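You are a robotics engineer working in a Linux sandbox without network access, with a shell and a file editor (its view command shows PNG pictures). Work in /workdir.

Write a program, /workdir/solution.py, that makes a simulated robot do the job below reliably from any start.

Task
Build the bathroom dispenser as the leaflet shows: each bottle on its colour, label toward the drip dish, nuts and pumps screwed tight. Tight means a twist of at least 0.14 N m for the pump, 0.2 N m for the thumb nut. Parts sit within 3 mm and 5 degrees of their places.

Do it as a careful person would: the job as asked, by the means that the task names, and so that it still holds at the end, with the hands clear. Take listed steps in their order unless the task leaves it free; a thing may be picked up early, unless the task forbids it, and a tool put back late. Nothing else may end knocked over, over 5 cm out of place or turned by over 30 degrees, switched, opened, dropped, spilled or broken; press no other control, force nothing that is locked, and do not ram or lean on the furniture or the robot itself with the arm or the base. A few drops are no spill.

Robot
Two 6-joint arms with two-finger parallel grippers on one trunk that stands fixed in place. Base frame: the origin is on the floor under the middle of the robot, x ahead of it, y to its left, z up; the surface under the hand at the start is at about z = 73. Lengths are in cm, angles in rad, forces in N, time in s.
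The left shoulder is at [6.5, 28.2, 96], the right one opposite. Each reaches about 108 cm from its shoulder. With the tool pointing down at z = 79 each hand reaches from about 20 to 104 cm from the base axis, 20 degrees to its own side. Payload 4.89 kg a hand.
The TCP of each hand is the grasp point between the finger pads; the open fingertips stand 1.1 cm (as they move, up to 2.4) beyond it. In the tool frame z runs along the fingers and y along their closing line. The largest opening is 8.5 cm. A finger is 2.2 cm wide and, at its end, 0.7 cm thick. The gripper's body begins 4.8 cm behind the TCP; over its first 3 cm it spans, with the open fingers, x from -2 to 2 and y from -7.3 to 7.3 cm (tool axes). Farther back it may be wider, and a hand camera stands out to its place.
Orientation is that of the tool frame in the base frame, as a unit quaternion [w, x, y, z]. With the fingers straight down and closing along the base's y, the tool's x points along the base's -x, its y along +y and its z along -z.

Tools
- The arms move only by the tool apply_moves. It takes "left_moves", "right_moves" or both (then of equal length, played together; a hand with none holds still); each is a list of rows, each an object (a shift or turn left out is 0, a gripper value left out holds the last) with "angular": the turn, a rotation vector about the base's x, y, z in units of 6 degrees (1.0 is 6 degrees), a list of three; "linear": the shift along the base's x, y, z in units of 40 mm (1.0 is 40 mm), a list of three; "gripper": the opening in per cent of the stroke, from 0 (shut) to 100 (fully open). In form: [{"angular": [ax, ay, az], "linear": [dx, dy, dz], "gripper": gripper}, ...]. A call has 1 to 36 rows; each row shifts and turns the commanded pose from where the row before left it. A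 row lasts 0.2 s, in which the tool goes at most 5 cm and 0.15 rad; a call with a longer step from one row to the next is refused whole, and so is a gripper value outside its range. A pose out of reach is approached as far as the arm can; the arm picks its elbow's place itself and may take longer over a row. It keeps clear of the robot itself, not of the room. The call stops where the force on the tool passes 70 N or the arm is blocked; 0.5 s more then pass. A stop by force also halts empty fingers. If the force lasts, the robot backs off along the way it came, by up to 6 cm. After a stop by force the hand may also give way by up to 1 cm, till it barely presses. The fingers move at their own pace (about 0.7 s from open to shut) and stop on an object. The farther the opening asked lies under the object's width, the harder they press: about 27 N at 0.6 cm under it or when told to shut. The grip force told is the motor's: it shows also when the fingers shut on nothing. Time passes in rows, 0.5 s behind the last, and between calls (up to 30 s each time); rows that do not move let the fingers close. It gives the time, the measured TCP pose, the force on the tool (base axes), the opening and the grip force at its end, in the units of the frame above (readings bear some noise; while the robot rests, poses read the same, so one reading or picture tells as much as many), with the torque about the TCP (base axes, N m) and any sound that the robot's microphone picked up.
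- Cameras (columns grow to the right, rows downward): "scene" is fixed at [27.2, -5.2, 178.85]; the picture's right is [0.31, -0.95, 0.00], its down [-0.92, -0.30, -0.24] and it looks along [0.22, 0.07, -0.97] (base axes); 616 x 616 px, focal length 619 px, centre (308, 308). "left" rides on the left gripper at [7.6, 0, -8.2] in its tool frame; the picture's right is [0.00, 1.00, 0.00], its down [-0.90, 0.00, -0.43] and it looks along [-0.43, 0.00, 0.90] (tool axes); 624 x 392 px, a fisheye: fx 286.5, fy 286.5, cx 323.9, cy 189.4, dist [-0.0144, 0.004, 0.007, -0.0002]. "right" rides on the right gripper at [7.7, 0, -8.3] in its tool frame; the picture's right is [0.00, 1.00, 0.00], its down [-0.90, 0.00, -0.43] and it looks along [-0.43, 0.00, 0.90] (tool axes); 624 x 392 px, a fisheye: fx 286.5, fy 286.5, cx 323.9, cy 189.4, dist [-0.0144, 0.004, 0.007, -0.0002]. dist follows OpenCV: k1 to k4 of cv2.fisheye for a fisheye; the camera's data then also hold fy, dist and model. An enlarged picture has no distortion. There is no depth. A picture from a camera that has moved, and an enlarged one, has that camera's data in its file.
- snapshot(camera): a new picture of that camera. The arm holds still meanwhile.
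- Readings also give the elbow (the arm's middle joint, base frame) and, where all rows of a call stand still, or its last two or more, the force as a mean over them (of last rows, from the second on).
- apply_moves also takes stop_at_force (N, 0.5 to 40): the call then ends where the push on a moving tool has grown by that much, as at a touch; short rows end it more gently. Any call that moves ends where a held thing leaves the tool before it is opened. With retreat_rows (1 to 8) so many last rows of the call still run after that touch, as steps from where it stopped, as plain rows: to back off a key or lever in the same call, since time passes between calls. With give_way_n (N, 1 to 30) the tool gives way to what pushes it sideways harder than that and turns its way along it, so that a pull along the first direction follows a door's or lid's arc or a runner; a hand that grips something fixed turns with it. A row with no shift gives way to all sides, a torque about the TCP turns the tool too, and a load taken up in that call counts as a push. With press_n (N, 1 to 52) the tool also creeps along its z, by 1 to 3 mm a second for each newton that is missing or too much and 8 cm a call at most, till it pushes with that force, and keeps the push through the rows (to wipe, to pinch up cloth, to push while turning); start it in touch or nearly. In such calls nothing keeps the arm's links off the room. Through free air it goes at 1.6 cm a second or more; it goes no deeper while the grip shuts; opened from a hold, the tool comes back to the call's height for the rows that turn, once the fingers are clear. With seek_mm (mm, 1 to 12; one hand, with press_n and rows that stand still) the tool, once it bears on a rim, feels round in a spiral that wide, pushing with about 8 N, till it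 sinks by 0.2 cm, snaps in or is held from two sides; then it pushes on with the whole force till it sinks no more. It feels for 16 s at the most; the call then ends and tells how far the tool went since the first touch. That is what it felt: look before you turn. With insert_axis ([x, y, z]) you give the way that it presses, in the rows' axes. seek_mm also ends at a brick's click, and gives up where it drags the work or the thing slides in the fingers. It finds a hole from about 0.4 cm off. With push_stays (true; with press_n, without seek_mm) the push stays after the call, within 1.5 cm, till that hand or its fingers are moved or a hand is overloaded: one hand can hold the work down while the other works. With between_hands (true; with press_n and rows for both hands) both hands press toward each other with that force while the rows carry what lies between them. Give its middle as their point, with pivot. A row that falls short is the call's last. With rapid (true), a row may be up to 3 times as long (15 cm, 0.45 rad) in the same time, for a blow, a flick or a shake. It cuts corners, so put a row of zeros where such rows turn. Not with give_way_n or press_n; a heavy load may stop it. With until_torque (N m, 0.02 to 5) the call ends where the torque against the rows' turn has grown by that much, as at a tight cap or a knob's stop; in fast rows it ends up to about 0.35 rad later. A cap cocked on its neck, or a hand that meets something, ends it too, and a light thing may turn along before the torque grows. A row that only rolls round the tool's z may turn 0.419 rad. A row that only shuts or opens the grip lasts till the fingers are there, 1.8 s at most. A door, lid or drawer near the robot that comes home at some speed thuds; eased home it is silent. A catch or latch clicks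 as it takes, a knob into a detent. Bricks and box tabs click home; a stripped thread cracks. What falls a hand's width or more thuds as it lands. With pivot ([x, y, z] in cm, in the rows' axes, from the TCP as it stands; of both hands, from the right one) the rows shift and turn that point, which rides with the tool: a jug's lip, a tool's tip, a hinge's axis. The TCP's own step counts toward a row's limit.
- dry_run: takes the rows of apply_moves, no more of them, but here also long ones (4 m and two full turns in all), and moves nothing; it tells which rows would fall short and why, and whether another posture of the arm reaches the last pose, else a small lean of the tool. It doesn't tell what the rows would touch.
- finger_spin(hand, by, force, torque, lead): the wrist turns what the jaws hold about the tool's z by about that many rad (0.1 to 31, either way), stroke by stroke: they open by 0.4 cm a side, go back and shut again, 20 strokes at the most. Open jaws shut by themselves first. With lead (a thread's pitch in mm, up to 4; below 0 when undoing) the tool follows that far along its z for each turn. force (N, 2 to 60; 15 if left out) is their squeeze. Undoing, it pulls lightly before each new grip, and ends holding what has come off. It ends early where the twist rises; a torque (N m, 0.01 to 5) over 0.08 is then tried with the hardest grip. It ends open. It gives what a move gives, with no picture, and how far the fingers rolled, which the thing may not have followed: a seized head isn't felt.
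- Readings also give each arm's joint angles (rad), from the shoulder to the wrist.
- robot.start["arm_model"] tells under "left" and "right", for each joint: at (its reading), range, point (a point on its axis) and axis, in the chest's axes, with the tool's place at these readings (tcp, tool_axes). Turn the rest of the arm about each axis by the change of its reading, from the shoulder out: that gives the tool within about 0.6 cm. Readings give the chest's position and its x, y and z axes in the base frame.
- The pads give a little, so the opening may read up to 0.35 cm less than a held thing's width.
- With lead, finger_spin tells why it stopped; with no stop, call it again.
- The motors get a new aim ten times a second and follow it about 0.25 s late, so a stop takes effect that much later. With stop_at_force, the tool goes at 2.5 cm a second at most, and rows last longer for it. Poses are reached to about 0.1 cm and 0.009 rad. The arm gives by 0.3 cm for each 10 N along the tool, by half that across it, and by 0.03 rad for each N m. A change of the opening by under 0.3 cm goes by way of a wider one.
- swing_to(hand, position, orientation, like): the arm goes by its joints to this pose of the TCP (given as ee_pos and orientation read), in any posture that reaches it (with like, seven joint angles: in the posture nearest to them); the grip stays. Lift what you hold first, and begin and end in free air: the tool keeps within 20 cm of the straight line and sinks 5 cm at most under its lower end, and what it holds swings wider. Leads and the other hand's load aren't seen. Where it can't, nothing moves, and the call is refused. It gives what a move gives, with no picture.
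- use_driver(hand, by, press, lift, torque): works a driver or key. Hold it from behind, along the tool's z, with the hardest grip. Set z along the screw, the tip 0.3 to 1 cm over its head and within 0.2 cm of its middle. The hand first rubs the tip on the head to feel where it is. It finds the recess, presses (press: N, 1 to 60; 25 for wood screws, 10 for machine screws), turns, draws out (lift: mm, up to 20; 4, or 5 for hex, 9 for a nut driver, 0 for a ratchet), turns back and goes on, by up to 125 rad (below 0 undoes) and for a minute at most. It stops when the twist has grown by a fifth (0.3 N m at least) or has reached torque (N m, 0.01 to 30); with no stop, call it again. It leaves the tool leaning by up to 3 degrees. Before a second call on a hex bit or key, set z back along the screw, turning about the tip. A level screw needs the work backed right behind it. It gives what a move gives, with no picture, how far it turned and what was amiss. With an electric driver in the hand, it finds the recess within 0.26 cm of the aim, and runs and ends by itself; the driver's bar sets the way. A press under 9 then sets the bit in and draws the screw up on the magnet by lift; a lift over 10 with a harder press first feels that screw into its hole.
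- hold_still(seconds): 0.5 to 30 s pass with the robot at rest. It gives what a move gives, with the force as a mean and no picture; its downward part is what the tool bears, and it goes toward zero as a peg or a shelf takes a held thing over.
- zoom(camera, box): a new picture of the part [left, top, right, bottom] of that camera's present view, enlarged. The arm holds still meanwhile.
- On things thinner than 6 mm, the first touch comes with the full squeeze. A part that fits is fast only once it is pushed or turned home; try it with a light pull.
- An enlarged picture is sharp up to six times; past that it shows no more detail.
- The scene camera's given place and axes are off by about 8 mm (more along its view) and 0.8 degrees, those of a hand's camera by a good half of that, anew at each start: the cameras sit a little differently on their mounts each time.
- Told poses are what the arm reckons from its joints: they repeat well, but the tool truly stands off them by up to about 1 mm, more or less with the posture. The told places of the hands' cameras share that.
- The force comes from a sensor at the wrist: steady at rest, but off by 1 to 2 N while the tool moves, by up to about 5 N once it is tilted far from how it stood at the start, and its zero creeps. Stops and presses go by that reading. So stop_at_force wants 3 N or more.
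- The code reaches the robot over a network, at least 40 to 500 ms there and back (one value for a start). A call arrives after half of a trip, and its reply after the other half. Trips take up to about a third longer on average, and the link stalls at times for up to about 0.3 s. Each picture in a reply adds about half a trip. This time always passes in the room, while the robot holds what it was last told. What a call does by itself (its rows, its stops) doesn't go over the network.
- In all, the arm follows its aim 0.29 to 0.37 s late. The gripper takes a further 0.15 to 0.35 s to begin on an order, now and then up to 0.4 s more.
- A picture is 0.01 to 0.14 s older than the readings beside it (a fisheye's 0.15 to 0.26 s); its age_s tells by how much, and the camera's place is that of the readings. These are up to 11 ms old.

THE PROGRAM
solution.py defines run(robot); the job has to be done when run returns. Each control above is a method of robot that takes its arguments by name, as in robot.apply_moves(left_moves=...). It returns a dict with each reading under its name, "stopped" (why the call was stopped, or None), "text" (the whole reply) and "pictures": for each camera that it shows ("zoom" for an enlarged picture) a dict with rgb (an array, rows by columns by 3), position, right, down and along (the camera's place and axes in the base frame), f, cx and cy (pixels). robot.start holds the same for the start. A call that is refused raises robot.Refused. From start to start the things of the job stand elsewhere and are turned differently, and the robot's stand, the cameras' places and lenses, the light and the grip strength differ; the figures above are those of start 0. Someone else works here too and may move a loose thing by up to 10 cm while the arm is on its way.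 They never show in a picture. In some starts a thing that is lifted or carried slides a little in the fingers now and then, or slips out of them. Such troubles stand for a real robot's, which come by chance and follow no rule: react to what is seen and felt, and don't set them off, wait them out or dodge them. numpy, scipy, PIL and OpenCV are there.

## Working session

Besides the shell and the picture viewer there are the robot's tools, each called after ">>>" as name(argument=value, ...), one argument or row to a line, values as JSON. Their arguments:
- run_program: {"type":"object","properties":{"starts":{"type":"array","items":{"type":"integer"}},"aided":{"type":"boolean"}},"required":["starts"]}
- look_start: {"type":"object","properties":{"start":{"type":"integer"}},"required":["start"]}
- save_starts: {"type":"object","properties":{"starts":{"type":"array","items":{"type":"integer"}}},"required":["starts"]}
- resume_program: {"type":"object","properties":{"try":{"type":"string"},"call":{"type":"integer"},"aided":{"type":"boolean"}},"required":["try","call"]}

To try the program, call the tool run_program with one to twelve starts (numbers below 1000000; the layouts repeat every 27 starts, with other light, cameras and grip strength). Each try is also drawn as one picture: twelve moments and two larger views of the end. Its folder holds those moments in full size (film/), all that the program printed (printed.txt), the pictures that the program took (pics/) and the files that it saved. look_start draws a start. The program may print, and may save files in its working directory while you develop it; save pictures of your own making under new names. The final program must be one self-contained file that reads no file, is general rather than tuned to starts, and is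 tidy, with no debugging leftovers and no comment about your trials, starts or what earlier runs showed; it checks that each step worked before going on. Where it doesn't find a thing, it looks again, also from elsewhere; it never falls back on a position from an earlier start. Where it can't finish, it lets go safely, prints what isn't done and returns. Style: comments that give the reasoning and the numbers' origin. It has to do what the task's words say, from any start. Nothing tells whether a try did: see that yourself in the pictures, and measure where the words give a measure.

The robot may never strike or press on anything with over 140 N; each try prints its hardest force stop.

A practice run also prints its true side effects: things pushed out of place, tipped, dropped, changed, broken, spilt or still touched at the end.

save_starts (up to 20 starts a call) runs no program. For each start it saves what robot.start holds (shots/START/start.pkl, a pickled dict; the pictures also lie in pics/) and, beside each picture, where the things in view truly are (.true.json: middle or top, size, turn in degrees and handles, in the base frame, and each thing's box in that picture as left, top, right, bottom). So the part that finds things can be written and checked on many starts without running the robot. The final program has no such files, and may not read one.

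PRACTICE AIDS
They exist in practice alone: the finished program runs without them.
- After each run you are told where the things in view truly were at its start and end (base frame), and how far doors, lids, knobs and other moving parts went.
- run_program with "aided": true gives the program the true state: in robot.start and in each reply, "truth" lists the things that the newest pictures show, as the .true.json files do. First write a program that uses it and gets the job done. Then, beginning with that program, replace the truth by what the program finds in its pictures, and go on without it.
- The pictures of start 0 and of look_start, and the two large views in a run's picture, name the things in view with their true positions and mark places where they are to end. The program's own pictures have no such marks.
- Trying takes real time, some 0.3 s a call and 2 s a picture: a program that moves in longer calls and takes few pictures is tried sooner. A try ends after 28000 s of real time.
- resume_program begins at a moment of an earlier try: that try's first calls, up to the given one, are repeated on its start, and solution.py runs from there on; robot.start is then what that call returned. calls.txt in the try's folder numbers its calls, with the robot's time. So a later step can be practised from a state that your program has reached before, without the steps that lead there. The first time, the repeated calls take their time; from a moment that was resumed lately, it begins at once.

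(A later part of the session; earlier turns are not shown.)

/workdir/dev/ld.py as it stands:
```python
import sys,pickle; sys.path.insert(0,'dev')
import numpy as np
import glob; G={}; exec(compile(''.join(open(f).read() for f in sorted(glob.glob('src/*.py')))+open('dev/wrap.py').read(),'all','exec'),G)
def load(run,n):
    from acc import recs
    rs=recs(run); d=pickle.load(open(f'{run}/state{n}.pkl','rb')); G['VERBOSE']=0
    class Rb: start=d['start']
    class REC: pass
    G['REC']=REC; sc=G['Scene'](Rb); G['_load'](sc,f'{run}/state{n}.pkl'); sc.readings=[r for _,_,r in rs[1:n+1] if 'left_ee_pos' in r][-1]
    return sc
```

```bash
cd /workdir; cat src/g_plan.py
```

```text
# ----------------------------------------------------------------------------
# Choosing a grasp that works both where a part is and where it is to go
# ----------------------------------------------------------------------------
Plan = collections.namedtuple("Plan", "cost arm grasp opening goal")
Goal = collections.namedtuple("Goal", "T cost slant", defaults=(0.0, 76.0))  # slant: the most for the hand

HOVER = 7.0  # the hand comes in and leaves along its fingers, over this distance
RELEASE = 0.9  # the fingers open by this much to let go
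LEAST = 0.08  # clearance below which a pose is rejected; calibrated poses are good to about this


def lift_off(shape, T, solids):
    """How far a part must rise from T to have 1.5 cm of room, or None."""
    rises = np.arange(2.0, 20.0, 1.0)
    room = clearance(carry(T, shape.skin(0.8))[None] + rises[:, None, None] * EZ, solids)
    tight = np.flatnonzero(room < 1.5)
    first = tight[-1] + 1 if len(tight) else 0
    return rises[first] if first < len(rises) else None


def hands_apart(held, taken, opening):
    """Whether a second hand can come to its grasp beside the first, and the first can then leave."""
    for still, mover, width in ((held, taken, opening), (held, taken, taken.width), (taken, held, held.width + RELEASE)):
        skin, room = gripper_skin(round(width, 1))
        points = carry_all(np.array([backed(mover.T, d) for d in (0, 1.2, 2.5, 4.5, HOVER)]), skin)
        if clearance(points, [solid.at(still.T) for solid in gripper_solids(still.width)], room).min() < 0.15:
            return False
    return True


class Planner:
    """Searches the grasps of one part, the cheapest first. `ignore` are parts that count as gone."""

    def __init__(self, scene, part, T=None, ignore=()):
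        self.scene, self.part = scene, part
        self.T = part.T if T is None else T
        self.ground, self.things = scene.ground(), scene.things(part, *ignore)
        self.picks, self.places = {}, {}
        self.grasps = part.kind.grasps
        self.tools, self.costs = np.array([g.T for g in self.grasps]), np.array([g.cost for g in self.grasps])
        for miss in scene.misses:  # another grasp is preferred to one within 1 cm and 12 degrees of a miss
            off = inverse(miss) @ self.T @ self.tools
            self.costs += (np.linalg.norm(off[:, :3, 3], axis=1) < 1) & (np.abs(off[:, (1, 2), (1, 2)]).min(1) > 0.978)

    def effort(self, arm, poses, most=76.0):
        """A slanted or rolled hand is slower and has less reach left; infinite if out of reach."""
        ok, roll, _ = arm.posture(poses)
        ok &= arm.posture(poses + 5 * (pose(EZ) - np.eye(4)))[0]
        slant = np.degrees(np.arccos(np.clip(-poses[:, 2, 2], -1, 1)))
        across = np.maximum(-arm.side * (poses[:, 1, 3] - self.scene.base[1, 3]), 0)
        cost = (slant / 60) ** 2 + (roll / 160) ** 2 * 0.6 + across / 25 + 4 * np.abs(poses[:, 2, 1])
        return np.where(ok & (slant < most), cost, np.inf)

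    def passage(self, arm, T, grasp, opening, rise):
        """The least room beside other things, for a hand that passes to or from the part at T
        with open fingers and lifts or lowers it with shut ones; None if there is none."""
        tool = T @ grasp.T
        own = self.part.shape.at(T)
        parked = arm.other.solids(arm.other.parking_place())
        shut = [raised(tool, z) for z in (0, 1.5, rise / 2, rise)]
        free = [backed(tool, d) for d in (0, 1.0, 2.2, 4.0, HOVER)]
        if not arm.reaches(shut + free):
            return None
        # A part that is already held may use up what the models have to spare.
        room, least = 9, LEAST if self.part.in_hand is None else -0.25
        for poses, width, mine in ((shut, grasp.width, []), (free, opening, own)):
            room = min(room, arm.room(poses, width, self.things + parked).min())
            if room < least or arm.room(poses, width, self.ground + mine).min() < least:
                return None
        return room

    def pick(self, arm, index):
        """The opening and the penalty for taking the part with a grasp, or None."""
        if (arm, index) not in self.picks:
            grasp, found = self.grasps[index], None
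            for play, penalty in ((1.8, 0.0), (0.9, 0.6)):
                room = self.passage(arm, self.T, grasp, grasp.width + play, self.rise)
                if room is not None:
                    option = (penalty + 3 * max(0.7 - room, 0), grasp.width + play)
                    found = min(found or option, option)
                    if room > 0.7:
                        break
            self.picks[arm, index] = found
        return self.picks[arm, index]

    def place(self, arm, grasp, T):
        key = (arm, grasp.width, *np.round(T @ grasp.T, 2).ravel(), *np.round(T[:3, 0] * (self.part.shape is PUMP), 1))
        if key not in self.places:
            rise = self.rise_at(*np.round(T[:3].ravel(), 2))
            room = rise and self.passage(arm, T, grasp, grasp.width + RELEASE, rise)
            self.places[key] = room and 2 * max(0.4 - room, 0)
        return self.places[key]

    @functools.cache
    def rise_at(self, *numbers):
        return lift_off(self.part.shape, np.vstack([np.reshape(numbers, (3, 4)), [0, 0, 0, 1]]), self.things + self.ground)

    @property
    def rise(self):
        return self.rise_at(*np.round(self.T[:3].ravel(), 2))

    def best(self, goals, patience=400):
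        """The cheapest plan by which one hand takes the part to one of the goals, or None."""
        if self.rise is None:
            return None
        options = []
        for arm in self.scene.arms:
            start = self.costs + self.effort(arm, self.T @ self.tools)
            usable = np.flatnonzero(start < 5.5)
            for k, goal in enumerate(goals):
                cost = start[usable] + goal.cost + self.effort(arm, goal.T @ self.tools[usable], goal.slant)
                options += [(c, arm.side, i, k) for c, i in zip(cost, usable) if c < 99]
        best = None
        for cost, side, i, k in sorted(options):
            if (best and cost >= best.cost) or len(self.picks) + len(self.places) > patience * (1 if best else 4):
                break
            arm = self.scene.arms[side < 0]
            pick = self.pick(arm, i)
            if pick is None or (best and cost + pick[0] >= best.cost):
                continue
            place = self.place(arm, self.grasps[i], goals[k].T)
            if place is not None and (not best or cost + pick[0] + place < best.cost):
                best = Plan(cost + pick[0] + place, arm, self.grasps[i], pick[1], goals[k].T)
        return best

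    def relay(self, goals):
        """A plan to pick the part so that the other hand can take it on to a goal, or None."""
        if self.rise is None:
            return None
        options = [(cost, arm.side, i) for arm in self.scene.arms
                   for i, cost in enumerate(self.costs + self.effort(arm, self.T @ self.tools)) if cost < 99]
        plans = []
        for cost, side, i in sorted(options):
            arm, grasp = self.scene.arms[side < 0], self.grasps[i]
            # Grasps that differ little succeed or fail together.
            alike = [plan for plan in plans if plan.arm is arm and np.less(gap(plan.grasp.T, grasp.T), (1.5, 18)).all()]
            pick = None if any(plan.cost <= cost for plan in alike) else self.pick(arm, i)
            if pick and all(cost + pick[0] < plan.cost for plan in alike):
                plans = [plan for plan in plans if all(plan is not other for other in alike)]
                plans.append(Plan(cost + pick[0], arm, grasp, pick[1], None))
            if len(plans) == 14:
                break
        return next((plan for plan in sorted(plans, key=lambda plan: plan.cost)
                     if self.carry_on(plan.arm, plan.grasp, goals) is not None
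                     or self.take_over(plan.arm, plan.grasp, goals)), None)

    def take_over(self, giver, held, goals):
        """The plan for the other hand to take the part from this grasp on to a goal, and the
        part's pose meanwhile; or None."""
        taker = giver.other
        # At 130 degrees to each other the hands have room, and both can still point downward.
        apart = np.degrees(np.arccos(np.clip(self.tools[:, :3, 2] @ held.T[:3, 2], -1, 1)))
        own = self.costs + np.where(apart > 55, ((apart - 130) / 60) ** 2, np.inf)
        costs = np.array([own + goal.cost + self.effort(taker, goal.T @ self.tools, goal.slant) for goal in goals])
        meetings = 0
        for i in np.argsort(costs.min(0))[:500]:
            grasp = self.grasps[i]
            opening = grasp.width + 1.8
            if costs[:, i].min() > 99 or meetings == 6:
                break
            if hands_apart(held, grasp, opening):
                goal = next((goals[k].T for k in np.argsort(costs[:, i])[:6]
                             if costs[k, i] < 99 and self.place(taker, grasp, goals[k].T) is not None), None)
                T = None if goal is None else self.meeting(giver, held, grasp, opening)
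                meetings += goal is not None
                if T is not None:
                    return Plan(costs[:, i].min(), taker, grasp, opening, goal), T
        return None

    def meeting(self, giver, held, taken, opening):
        """A pose of the part in the air at which both arms hold it with ease, or None."""
        random, n = np.random.default_rng(0), 4000
        R = Rotation.random(n, random_state=random).as_matrix()
        places = self.scene.base[:3, 3] + random.uniform((-12, -15, 26), (4, 15, 34), (n, 3))
        poses, cost = poses_from(places - R @ held.T[:3, 3], R), 0
        hands = ((giver, held, held.width), (giver.other, taken, opening))
        for arm, grasp, _ in hands:
            tools = poses @ grasp.T
            ok, roll, _ = arm.posture(tools)
            ok &= arm.posture(tools @ pose(-(HOVER + 2) * EZ))[0]
            # Each hand should come from above and from its own side.
            cost = cost + np.where(ok, (roll / 160) ** 2 + (1 + tools[:, 2, 2]) ** 2 + arm.side * tools[:, 1, 2], np.inf)
        for k in np.argsort(cost)[:25]:
            T = poses[k]
            if cost[k] < 99 and all(
                    arm.room([T @ grasp.T, backed(T @ grasp.T, HOVER)], width,
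                             self.things + self.ground + arm.other.solids(T @ other.T)[:4]).min() > 2.5
                    for (arm, grasp, width), (_, other, _) in zip(hands, hands[::-1])):
                return T
        return None

    def carry_on(self, arm, grasp, goals):
        """The best goal for a part that is already in the hand, or None."""
        poses = np.array([goal.T @ grasp.T for goal in goals])
        costs = self.effort(arm, poses, goals[0].slant + 5) + [goal.cost for goal in goals]
        for k in np.argsort(costs)[:60]:
            if costs[k] < 99 and self.place(arm, grasp, goals[k].T) is not None:
                return goals[k].T
        return None


def resting_places(scene, part, avoid=None, near=None):
    """Goals on bare table with room all round, in front and near the part (or a place) if possible."""
    things, near = scene.things(part), part.middle if near is None else near
    rests = [rest for rest, _ in part.kind.rests]
    rests = rests if part.shape is PUMP else rests[1:2] if part.shape in (BAR, SLEEVE) else rests[:1]
    bare = scipy.spatial.cKDTree(scene.bare[:, :2])
    around = grid((-2.5, 2.5), (-2.5, 2.5))
    options = []
    for yaw in range(0, 360, 30):
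        R = upright(0, 0, 0, yaw)
        outline_ = carry(R @ rests[0], part.shape.skin(2.5))[None] + scene.bare[:, None]
        room = clearance(outline_, things, far=7.0)
        on_table = (bare.query(outline_[:, ::3, None, :2] + around)[0] < 1.5).all((1, 2))
        cost = ((7.0 - room) / 3 + np.linalg.norm(scene.bare - near, axis=1) / 40
                + np.maximum(scene.bare[:, 0] - 62, 0) / 15)
        if avoid is not None:
            cost += np.maximum(18 - np.linalg.norm(scene.bare - avoid, axis=1), 0)
        chosen = []
        for i in np.argsort(cost):
            if on_table[i] and room[i] > 2.0 and all(np.linalg.norm(scene.bare[i] - p) > 7 for p in chosen):
                chosen.append(scene.bare[i])
                options += [Goal(shifted(R @ rest, scene.bare[i]), cost[i] + 0.3 * (k > 1) * k)
                            for k, rest in enumerate(rests)]
                if len(chosen) == 4:
                    break
    return options


def neighbours(scene, part, within):
    """The loose parts within a distance of a part, the nearest first."""
    points = carry(part.T, part.shape.skin(0.8))[None]
    distances = {other: clearance(points, other.solids, far=within)[0] for other in scene.loose() if other is not part}
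    return sorted((other for other in distances if distances[other] < within), key=distances.get)


def covers(scene, part):
    """The loose parts that lie over a part."""
    above = carry(part.T, part.shape.skin(0.8))[None] + np.arange(0.5, 12, 0.5)[:, None, None] * EZ
    return [other for other in neighbours(scene, part, 12.0) if clearance(above, other.solids).min() < -0.1]
```

```bash
cd /workdir; cat src/h_steps.py
```

```text
# ----------------------------------------------------------------------------
# Handling one part
# ----------------------------------------------------------------------------
ROUND = range(0, 360, 15)  # the yaws that are tried for a round part
TOUCH = 7.0  # N; the wrist sensor is off by up to 5 N in a slanted hand
FIRM = 20.0  # N; enough to bend the arm by the 3 mm that a lead-in can make up for
CREEP, CRAWL = 0.45, 0.18  # cm per row: just under the guarded speed limit, and where a touch is due


def holds(arm, width):
    # The pads give by up to 0.35 cm.
    return -0.45 < arm.opening - width < 0.3 and arm.read("grip_force") > 5


def has_lost(scene, arm):
    """Whether the load has left the fingers. If so, it will be sought below where that happened."""
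    part = arm.load
    if part is None or holds(arm, part.width):
        return False
    T = arm.tool @ part.in_hand
    part.T, part.in_hand, arm.load = raised(T, scene.table - T[2, 3]), None, None
    scene.forget(part)
    return True


def check_hold(scene, arm):
    name = arm.load.kind.name
    if has_lost(scene, arm):
        raise Trouble(f"the {name} has left the fingers")


def seize(part, plan):
    """From the hovering place go in and shut the fingers; back out again if they miss."""
    arm, grasp = plan.arm, plan.grasp
    tool = part.T @ grasp.T
    if not arm.straight(tool, CREEP, stop_at_force=TOUCH) or gap(arm.tool, tool)[0] < 0.25:
        arm.grip(0)
    if not holds(arm, grasp.width):
        arm.grip(plan.opening)
        arm.straight(backed(arm.tool, HOVER), 1.5)
        return False
    part.in_hand, part.width, arm.load = inverse(arm.tool) @ part.T, grasp.width, part
    # The fingers centre what lies between their tips.
    part.in_hand[1, 3] -= carry(part.in_hand @ grasp.T, fingertip(grasp.width) * EZ)[1]
    return True


def pick(scene, part, plan):
    arm, planned = plan.arm, part.T
    arm.other.park()
    arm.travel(backed(part.T @ plan.grasp.T, HOVER), plan.opening)
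    # Things may have been moved while the arm was on its way.
    view = arm.shoot(part.middle, part.shape.radius + 3)
    if scene.check([view]) or gap(part.T, planned)[0] > 0.4:
        raise Trouble("things have moved")
    if not seize(part, plan):
        scene.misses.append(part.T @ plan.grasp.T)
        scene.forget(part)
        raise Trouble(f"the fingers missed the {part.kind.name}")
    for other in neighbours(scene, part, 0.5):  # what it touches may shift
        other.sure = False
    rise = lift_off(part.shape, part.T, scene.things(part) + scene.ground()) or 12.0
    stopped = arm.straight(raised(arm.tool, 1.5), CREEP, stop_at_force=25)
    stopped = stopped or arm.straight(raised(arm.tool, rise - 1.5), 1.5)
    check_hold(scene, arm)
    if stopped:
        release(scene, arm)
        scene.forget(part)
        raise Trouble(f"the {part.kind.name} is caught on something")


def measure_hold(scene, arm):
    """Find how the part sits in the fingers."""
    part, tool = arm.load, arm.tool
    views, others = scene.watch(arm, part, tool @ part.in_hand), scene.things()
    # Between flat pads a part mostly slides, or swings about the closing line.
    shape, spread = joined((part.shape, part.in_hand)), (1.0, 3, 1.0, 0.3, 0.1, 0.3)
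    moved, share = fit_near(shape, tool, views, spread, [(0, 4, 0, 0.4, 0.1, 0.5), (0, 20, 0, 1.2, 0, 1.5)],
                            others, tool[:3, :3])
    # A long part may be held far from the place meant, and its sides look the same all along.
    ends = np.percentile(shape.skin(1.0)[:, 0], (0, 100))
    if share < 0.65:
        for slide in np.arange(-ends[1], -ends[0], 1.5):
            far = fit(shape, tool @ pose(slide * EX), views, spread, (0, 4, 0, 0.8, 0, 0.4), others, tool[:3, :3])
            if far[1] > share + 0.04 and merit(shape, far[0], views, others) > merit(shape, moved, views, others):
                moved, share = far
    if share < 0.35:
        raise Trouble(f"the {part.kind.name} does not show in the fingers")
    part.in_hand = inverse(tool) @ moved @ part.in_hand


def lower(arm, seat, touches):
    """Lower the tool onto `seat`, slowly at the heights over it where a touch may come.
    Return how far above the seat it ended."""
    height, poses, unloaded = arm.tool[2, 3] - seat[2, 3], [], arm.read("contact_force")[2]
    while height > -0.3:
        height -= CRAWL if any(-0.35 < height - z < 0.6 for z in (0, *touches)) else CREEP
        poses.append(raised(seat, height))
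    # Going 0.3 cm too far gives up to 10 N. Under 2.5 N the part sits higher in the fingers than it seemed.
    if not arm.play(poses, stop_at_force=TOUCH) and arm.read("contact_force")[2] - unloaded < 2.5:
        arm.straight(raised(arm.tool, -1.2), CRAWL, stop_at_force=TOUCH)
    return arm.tool[2, 3] - seat[2, 3]


def release(scene, arm, play=RELEASE):
    part = arm.load
    part.T, part.in_hand, arm.load = arm.tool @ part.in_hand, None, None
    arm.grip(part.width + play)
    arm.straight(backed(arm.tool, HOVER), 1.5, rest=2)


def hand_over(scene, giver, goals):
    """Let the other hand take the load with a grasp that suits a goal; return that hand's plan."""
    part, taker = giver.load, giver.other
    for measured in (False, True):
        found = Planner(scene, part).take_over(giver, part.hold, goals)
        if found is None:
            raise Trouble(f"the {part.kind.name} sits too badly in the fingers")
        plan, T = found
        giver.travel(T @ part.hold.T)
        check_hold(scene, giver)
        if not measured:
            measure_hold(scene, giver)
    T = giver.tool @ part.in_hand
    taker.travel(backed(T @ plan.grasp.T, HOVER), plan.opening)
    check_hold(scene, giver)
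    # The taker's own picture takes out the error between the arms.
    view = taker.shoot(carry(T, part.shape.middle), part.shape.radius + 3)
    view.hand = view.hand[:-len(part.shape.solids)]
    part.T = fit_near(part.shape, T, [view], (1, 1, 1, 0.1, 0.1, 0.1), [(0, 0, 0, 0.3, 0.3, 0.3)], ())[0]
    width = part.width
    if not seize(part, plan):
        raise Trouble(f"the {taker.name} hand missed the {part.kind.name}")
    giver.load = None
    giver.grip(width + RELEASE)
    giver.straight(backed(giver.tool, HOVER), 1.0)
    check_hold(scene, taker)
    giver.park()
    return plan


def bring(scene, arm, goals, goal=None):
    """Carry the load to above one of the goals and line it up, in the other hand if need be.
    Return the hand, the goal, and the tool's pose there."""
    part, measured = arm.load, False
    arm.other.park()
    for _ in range(6):
        planner = Planner(scene, part)
        if goal is None or planner.place(arm, part.hold, goal) is None:
            goal = planner.carry_on(arm, part.hold, goals)
        if goal is None:
            plan = hand_over(scene, arm, goals)
            arm, goal, measured = plan.arm, plan.goal, False
            continue
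        arm.travel(raised(goal @ part.hold.T, lift_off(part.shape, goal, planner.things + planner.ground)))
        check_hold(scene, arm)
        if measured:
            return arm, goal, goal @ part.hold.T
        measure_hold(scene, arm)
        measured = True
    raise Trouble(f"the {part.kind.name} sits badly in either hand")


def set_down(scene, arm, goals=None, goal=None):
    """Put the load on the table and see how it has come to rest."""
    part = arm.load
    arm, _, seat = bring(scene, arm, goals or resting_places(scene, part), goal)
    lower(arm, seat, ())
    release(scene, arm)
    part.sure = False  # it may roll, as a pump does till its spout touches
    scene.inspect(part)


def let_go(scene, arm):
    """Lower the load over free table till something touches, however it sits in the fingers."""
    part = arm.load
    for goal in sorted(resting_places(scene, part), key=lambda goal: goal.cost):
        T = pose(carry(goal.T, part.shape.middle) + 22 * EZ, turn(EZ, yaw_of(goal.T)) @ DOWN)
        if arm.route(arm.tool, T, arm.opening):
            arm.travel(T)
            arm.straight(raised(T, scene.table + fingertip(part.width) + 0.3 - T[2, 3]), CREEP, stop_at_force=TOUCH)
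            release(scene, arm)
            scene.forget(part)
            return
    raise Trouble(f"there is no place to put the {part.kind.name} down")


def lay_down(scene, arm):
    """Empty a hand: properly if that works, else at least gently."""
    for way in (set_down, let_go):
        if not has_lost(scene, arm) and arm.load is not None:
            try:
                way(scene, arm)
            except Trouble:
                if way is let_go:
                    raise


def move_to(scene, part, places):
    """Take a part to one of these places on the table; False if no grasp does that."""
    scene.inspect(part)
    planner = Planner(scene, part)
    plan = places and (planner.best(places, patience=1500) or planner.relay(places))
    if plan:
        pick(scene, part, plan)
        set_down(scene, plan.arm, places, plan.goal)
    return bool(plan)


def stop_over(scene, part, goals):
    """Lay a part where one hand can take it on to a goal; False if that cannot be done."""
    places = sorted(resting_places(scene, part, near=scene.base[:3, 3]), key=lambda place: place.cost)
    useful = (place for place in places[:60] if Planner(scene, part, place.T).best(goals, patience=30))
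    return move_to(scene, part, list(itertools.islice(useful, 24)))


def make_room(scene, part, goals):
    """Move away one of the parts that keep the hands from this one; False if there is none."""
    def is_free(gone):
        planner = Planner(scene, part, ignore=gone)
        return planner.best(goals) or planner.relay(goals)

    near = covers(scene, part) or neighbours(scene, part, 12.0)
    if not covers(scene, part):
        near = [other for other in near if is_free([other])] + (near if is_free(near) else [])
    return any(move_to(scene, other, resting_places(scene, other, avoid=part.middle)) for other in near)


def plan_for(scene, part, goals):
    """The best plan for one hand alone. A bar or a sleeve is the same either way up."""
    plans = [(Planner(scene, part).best(goals), part.T)]
    if part.shape in (BAR, SLEEVE) and tilt_of(part.T) > 45:
        T = part.T @ part.shape.turned(turn(EY, 180))
        plans.append((Planner(scene, part, T).best(goals), T))
    plan, part.T = min(plans, key=lambda pair: (pair[0].cost if pair[0] else np.inf, tilt_of(pair[1])))
    return plan


def fetch(scene, kind, pocket, goals):
    """Get a part into a hand from which it can reach one of the goals; return the plan.
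    It may have to be laid down on the way, or other parts moved aside first."""
    for _ in range(5):
        parts = scene.find(kind, pocket)
        for part in parts:
            scene.inspect(part)
        free = [part for part in parts if not covers(scene, part)]
        for planning in (plan_for, lambda scene, part, goals: Planner(scene, part).relay(goals)):
            plans = [(plan, part) for part in free if (plan := planning(scene, part, goals))]
            if plans:
                plan, part = min(plans, key=lambda pair: pair[0].cost)
                pick(scene, part, plan)
                return plan
        if not (any(stop_over(scene, part, goals) for part in free)
                or any(make_room(scene, part, goals) for part in parts)):
            raise Failure(f"there is no way to take hold of the {kind.name}")
    raise Failure(f"the {kind.name} stays out of the hands' reach")


def insert(scene, arm, goals, goal, touches, caught):
    """Lower the load into its place and return the hand that did. If it stops short, measure
    anew and feel round a little."""
    part, miss = arm.load, np.zeros(3)
    for guess in 0.12 * np.array([0 * EX, EX, -EX, EY, -EY, EX + EY, -EX - EY]):
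        arm, goal, seat = bring(scene, arm, goals, goal)
        above, unloaded = arm.tool, arm.read("contact_force")
        left = lower(arm, shifted(seat, miss), touches)
        # Heights are known to about 0.15 cm, and the lowest thing to stop on is 0.35 cm high.
        if 0.3 <= left < min(touches) - 0.15:  # it is in, and only rubs
            arm.straight(raised(arm.tool, -left - 0.2), CRAWL, stop_at_force=FIRM)
            left = arm.tool[2, 3] - seat[2, 3]
        check_hold(scene, arm)
        if left < 0.3 and (caught is None or caught(arm)):
            return arm
        print(f"The {part.kind.name} did not go home ({left:.1f} cm short); lifting it to try again.")
        # A rim's slope pushes the way that the part has to go; 2 N is beyond the sensor's error.
        push = (arm.read("contact_force") - unloaded) * (1, 1, 0)
        miss = miss + 0.12 * unit(push) if np.linalg.norm(push) > 2 else guess
        arm.straight(raised(arm.tool, above[2, 3] - arm.tool[2, 3]), 1.0)
    raise Trouble(f"the {part.kind.name} does not go in")


def shows_at(scene, arm, part, T):
    """Look whether a part is at or near a pose on the base, and note where it is."""
    part.views = scene.watch(arm, part, T)
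    part.T, share = fit_near(part.shape, T, part.views, (0.3, 0.3, 2, 0.2, 0.2, 0.1),
                             [(0, 0, 3, 0.25, 0.25, 0), (4, 4, 0, 0.2, 0.2, 1.0)], scene.things(part))
    return share > 0.35


def sits(scene, arm, part, seats):
    """Look whether a part that was just let go sits at one of the seats; if in doubt, look closer."""
    def nearest_seat():
        if part.shape in (BAR, SLEEVE) and tilt_of(part.T) > 90:
            part.T = part.T @ part.shape.turned(turn(EY, 180))
        seat = min((seat.T for seat in seats), key=lambda T: gap(T, part.T)[1])
        return upright(*seat[:3, 3], yaw_of(part.T)) if len(seats) == len(ROUND) else seat

    def is_there():
        seat = nearest_seat()
        off = (part.T - seat)[:3, 3]
        distance, angle = np.hypot(*off[:2]), gap(part.T, seat)[1]
        print(f"The {part.kind.name} sits {10 * distance:.1f} mm and {angle:.1f} degrees off its place.")
        # The task allows 3 mm and 5 degrees; the measure itself is good to about 0.5 mm.
        if distance > 0.26 or abs(off[2]) > 0.3 or angle > 4.0:
            return False
        part.T = upright(*part.T[:2, 3], seat[2, 3], yaw_of(part.T))
        return True

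    if shows_at(scene, arm, part, nearest_seat()):
        if part.shape is BOTTLE:
            T = part.T
            scene.read_label(part)
            part.T = T @ upright(0, 0, 0, 90 * round((yaw_of(part.T) - yaw_of(T)) / 90))
        if is_there():
            return True
    part.sure = part.labelled = False
    scene.inspect(part)
    return is_there()


def persist(step, *arguments, tries=4):
    """Do a step, and again if it runs into trouble."""
    for left in reversed(range(tries)):
        try:
            return step(*arguments)
        except Trouble as trouble:
            if not left:
                raise Failure(trouble)
            print(f"! Trying again, since {trouble}.")


def install(scene, name, seats, touches, pocket=None, caught=None, fasten=None):
    """Fetch a part and put it on one of its seats, till the pictures confirm it.

    `touches` are the heights over the seat at which it enters something. `caught` starts a
    thread while the part is still held, and `fasten` screws it tight.
    """
    def attempt():
        for arm in scene.arms:
            lay_down(scene, arm)
        plan = fetch(scene, KINDS[name], pocket, seats)
        part = plan.arm.load
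        arm = insert(scene, plan.arm, seats, plan.goal, touches, caught)
        release(scene, arm)
        if caught:
            part.T = upright(*seats[0].T[:3, 3])  # its thread holds it there
        elif not sits(scene, arm, part, seats):
            raise Trouble(f"the {name} does not sit right")
        part.placed = True
        if fasten:
            try:
                persist(fasten, scene, arm, part, tries=3)
            except Failure:
                if shows_at(scene, arm, part, part.T):
                    raise
                scene.forget(part)
                raise Trouble(f"the {name} has come off")

    scene.seat = Part(KINDS[name], seats[0].T, [])
    persist(attempt, tries=12)
    for arm in scene.arms:
        arm.barred = []


def seats_at(scene, x, y, z, yaws=(0,), **limits):
    return [Goal(scene.base @ upright(x, y, z, yaw), **limits) for yaw in yaws]
```

```bash
cd /workdir; cat src/i_screw.py src/z_run.py; cat /tmp/d24.py
```

```text
# ----------------------------------------------------------------------------
# Screwing
# ----------------------------------------------------------------------------
# Both threads are right-handed. A nut (M8) runs 6 turns from where it rests on its post,
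# a pump 1.5 turns from where it rests on its neck, at whatever angle it was put there.
NUT_LEAD, NUT_TURN = 0.125, 6 * 360
PUMP_LEAD, PUMP_TURN = 0.3, 545
EASE = 3.0  # turned by this much against a hard stop, the pads give and do not slip
# The task's 0.2 and 0.14 N m, plus the thread's own friction and the sensor's noise (0.03 each).
NUT_TORQUE, PUMP_TORQUE = 0.27, 0.23


def twist(arm, degrees, lead=0.0, step=15.0, **options):
    """Turn the load clockwise; return how far it went."""
    before = arm.roll_at(arm.tool)
    arm.roll(degrees, lead, step, **options)
    return arm.roll_at(arm.tool) - before


def held_down(arm):
    """Try the load with a light pull. If it comes up, it stays 0.7 cm higher."""
    start = arm.tool
    if arm.straight(raised(start, 0.7), CRAWL, stop_at_force=5) is None:
        return False
    arm.straight(start, CRAWL)
    return True


def start_nut(arm):
    """Turn a nut into its thread under a light push; tell whether it has caught."""
    arm.roll(min(20 - arm.roll_at(arm.tool), 0))
    arm.roll(120, NUT_LEAD, 15, press_n=4)
    return held_down(arm)


def tighten(arm, zero, torque, step, most):
    """Turn on in small steps, since the wrist reads a torque well only at rest; return the highest."""
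    peak = 0.0
    for _ in range(int(most / step)):
        if peak >= torque or arm.roll_at(arm.tool) > arm.ROLL_LIMIT - step:
            break
        arm.roll(step)
        peak = max(peak, arm.read("torque")[2] - zero)
    return peak


def grip_from_above(scene, arm, part, width, spins, rating):
    """Grip a part that stands on its thread, at the spin whose wrist roll is rated lowest.
    Return the torque that the wrist reads with nothing in the fingers."""
    # The fingertips stay 0.3 cm over the part's lower rim.
    grasp = pose((0.3 + fingertip(width)) * EZ, DOWN)
    above = backed(upright(*part.T[:3, 3]) @ grasp, HOVER)
    # Rolling is three times as fast in rows that do nothing else, so it comes after the way there.
    arm.travel(above @ upright(0, 0, 0, np.clip(arm.roll_at(arm.tool), -160, 160) - arm.roll_at(above)), width + 1.4)
    if part.shape is PUMP:  # from here the spout shows best, and the fingers have to miss it
        part.T = turn_spout(part.T, [arm.shoot(part.middle + 5 * EZ, 7)], scene.things(part))
    options = np.array([upright(*part.T[:3, 3], yaw_of(part.T) + spin) @ grasp for spin in spins])
    ok, rolls, _ = arm.posture(options)
    if not ok.any():
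        raise Trouble(f"the {part.kind.name} is out of reach from above")
    best = np.where(ok, rating(rolls), np.inf).argmin()
    arm.roll(rolls[best] - arm.roll_at(arm.tool))
    if arm.straight(options[best], CREEP, stop_at_force=TOUCH):
        arm.straight(backed(options[best], HOVER), 1.5)
        raise Trouble(f"the fingers do not get round the {part.kind.name}")
    zero = arm.read("torque")[2]
    arm.grip(0)
    part.in_hand, part.width, arm.load = inverse(arm.tool) @ part.T, width, part
    if not holds(arm, width):
        release(scene, arm)
        raise Trouble(f"the fingers missed the {part.kind.name}")
    return zero


def screw_nut(scene, arm, nut):
    """Run a nut that has caught its thread down onto the bar, and prove it tight."""
    end = scene.base[2, 3] + BAR_Z + BAR_THICKNESS
    grip_from_above(scene, arm, nut, NUT_WIDTH, ROUND, lambda rolls: np.abs(rolls - 60))
    arm.load = nut.in_hand = None
    for _ in range(3):
        reply = arm.call("finger_spin", hand=arm.name, by=np.radians(NUT_TURN) * 0.6, force=15,
                         torque=NUT_TORQUE, lead=10 * NUT_LEAD)
        if reply["stopped"]:
            break
    nut.T = raised(nut.T, end - nut.T[2, 3])
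    arm.straight(backed(arm.tool, HOVER), 1.5)
    zero = grip_from_above(scene, arm, nut, NUT_WIDTH, ROUND, lambda rolls: np.abs(rolls - 60))
    torque = tighten(arm, zero, NUT_TORQUE, 1.5, 30)
    release(scene, arm)
    print(f"The nut holds {torque:.2f} N m.")
    # A weak grip slips on the knurl a little short of the aim.
    if torque < NUT_TORQUE - 0.04:
        raise Trouble("the nut is not tight")


def aim_spout(arm, roll):
    """Take a pump off its thread and seat it anew with the wrist at this roll, if it comes off.

    The thread takes hold as soon as the pump is seated. It lets go to a light pull at its
    very start, which is a hard stop and so is sought in small steps.
    """
    seat = arm.tool
    for _ in range(5):
        arm.roll(-EASE)
        if not held_down(arm):
            arm.roll(roll - arm.roll_at(arm.tool))
            seat = pose(seat[:3, 3], arm.tool[:3, :3])
            if lower(arm, seat, ()) > 0.3:  # it rides on the neck's rim; let free, it slides on by itself
                arm.grip(PUMP_WIDTH + 1.4)
                arm.straight(seat, CREEP, stop_at_force=TOUCH)
                arm.grip(0)
            return


def screw_pump(scene, arm, pump):
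    """Seat a pump so that its spout will end over the dish, and screw it tight."""
    if not arm.reaches(pose(pump.T[:3, 3] + (HOVER + 6) * EZ, DOWN)):
        arm = arm.other
        arm.other.park()
    # The spout has to pass between the fingers, which leave it 30 degrees to either side.
    spins = [side + off for side in (0, 180) for off in range(-15, 16, 5)]

    def aimed(rolls):
        """From the roll at which the pump is gripped, the roll that aims its spout."""
        return wrap(rolls + yaw_of(pump.T) - yaw_of(scene.base) - PUMP_TURN + 180)

    def rating(rolls):
        """The lower that roll, the more travel is left for screwing."""
        return np.where((np.abs(aimed(rolls)) < arm.ROLL_LIMIT) & (rolls > 5 * EASE - arm.ROLL_LIMIT), aimed(rolls), 999)

    zero = grip_from_above(scene, arm, pump, PUMP_WIDTH, spins, rating)
    aim_spout(arm, np.clip(aimed(arm.roll_at(arm.tool)), -arm.ROLL_LIMIT, arm.ROLL_LIMIT))
    torque = turned = 0.0
    while torque < PUMP_TORQUE and turned < 2.5 * PUMP_TURN:
        if arm.roll_at(arm.tool) > arm.ROLL_LIMIT - 15:
            release(scene, arm, 1.4)
            zero = grip_from_above(scene, arm, pump, PUMP_WIDTH, spins, lambda rolls: rolls)
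        # The torque begins to rise some 25 degrees before the thread's end.
        free = PUMP_TURN - 30 - turned
        wanted = min(arm.ROLL_LIMIT - 2 - arm.roll_at(arm.tool), free if free > -60 else 90)
        if wanted > 3:
            went = twist(arm, wanted, PUMP_LEAD, 12, until_torque=0.08)
            turned += went
            if went > wanted - 2:
                continue
        before = arm.roll_at(arm.tool)
        torque = tighten(arm, zero, PUMP_TORQUE, 3.0, 45)
        turned += arm.roll_at(arm.tool) - before
    release(scene, arm, 1.4)
    print(f"The pump holds {torque:.2f} N m after {turned:.0f} degrees.")
    if torque < PUMP_TORQUE:
        raise Trouble("the pump does not get tight")


# ----------------------------------------------------------------------------
# The job, in the leaflet's order
# ----------------------------------------------------------------------------
def put_dish(scene):
    install(scene, "dish", seats_at(scene, DISH_X, 0, PLATE, (0, 180)), [0.7])


def put_bottles(scene):
    for pocket in (2, 1, 0):
        install(scene, "bottle", seats_at(scene, ROW_X, POCKET_Y[pocket], PLATE), [1.3], pocket)


def put_sleeves(scene):
    for y in POST_Y:
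        install(scene, "sleeve", seats_at(scene, ROW_X, y, PLATE, ROUND), [POST_TOP - PLATE])


def put_bar(scene):
    install(scene, "bar", seats_at(scene, ROW_X, 0, BAR_Z, (0, 180)), [POST_TOP - BAR_Z, PLATE + NECK_TOP - BAR_Z])


def put_nuts(scene):
    for y in POST_Y:
        # A nut has to be turned at once to stay on its post, so the hand must stand upright.
        seats = seats_at(scene, ROW_X, y, BAR_Z + BAR_THICKNESS + NUT_LEAD * NUT_TURN / 360, ROUND, slant=8)
        install(scene, "nut", seats, [0.35], caught=start_nut, fasten=screw_nut)


def put_pumps(scene):
    # From the left on: the pumps lie to the right, so the slanted hand comes in over bare necks.
    for y in POCKET_Y:
        seats = seats_at(scene, ROW_X, y, PLATE + NECK_TOP - NECK_OVERLAP, ROUND)
        install(scene, "pump", seats, [NECK_OVERLAP + TUBE_LENGTH, NECK_OVERLAP], fasten=screw_pump)


def clear_hands(scene):
    for arm in scene.arms:
        try:
            if arm.load is not None and arm.load.placed:
                release(scene, arm)
            elif arm.load is not None:
                persist(lay_down, scene, arm)
            arm.park()
        except (Trouble, Failure) as trouble:
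            print(f"The {arm.name} hand is not clear, since {trouble}.")


def run(robot):
    scene = Scene(robot)
    steps = [("finding the parts", functools.partial(persist, Scene.survey)), ("the drip dish", put_dish),
             ("the bottles", put_bottles), ("the sleeves", put_sleeves), ("the lock bar", put_bar),
             ("the thumb nuts", put_nuts), ("the pumps", put_pumps)]
    try:
        while steps:
            steps[0][1](scene)
            steps.pop(0)
        print("The dispenser is built.")
    except Exception as failure:  # whatever it is, the hands are still to be cleared
        print(f"Not done, since {failure}: {', '.join(name for name, _ in steps)}.")
    finally:
        clear_hands(scene)
import sys,time; sys.path.insert(0,'dev')
from ld import *
globals().update({k:v for k,v in G.items() if not k.startswith('_') and k not in('print','load')})
np.set_printoptions(precision=2,suppress=True)
sc=load('runs/028_start24',154)
bar=sc.loose(KINDS['bar'])[0]
bar.T=pose((56.08,1.04,73.72),turn(EY,22.3))
print(bar.middle, sc.base[:3,3], [ (s.T[:3,3],s.half) for s in sc.fixtures[-3:]])
seats=seats_at(sc, ROW_X, 0, BAR_Z, (0, 180))

sc.fixtures=sc.fixtures[:-3]+[s.at(upright(52.05,1.08,74.2)) for s in STAND]
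for roll in (22.3,):
  pl=Planner(sc,bar).best(seats); print(pl and (round(pl.cost,2),pl.grasp.T,pl.opening))
```

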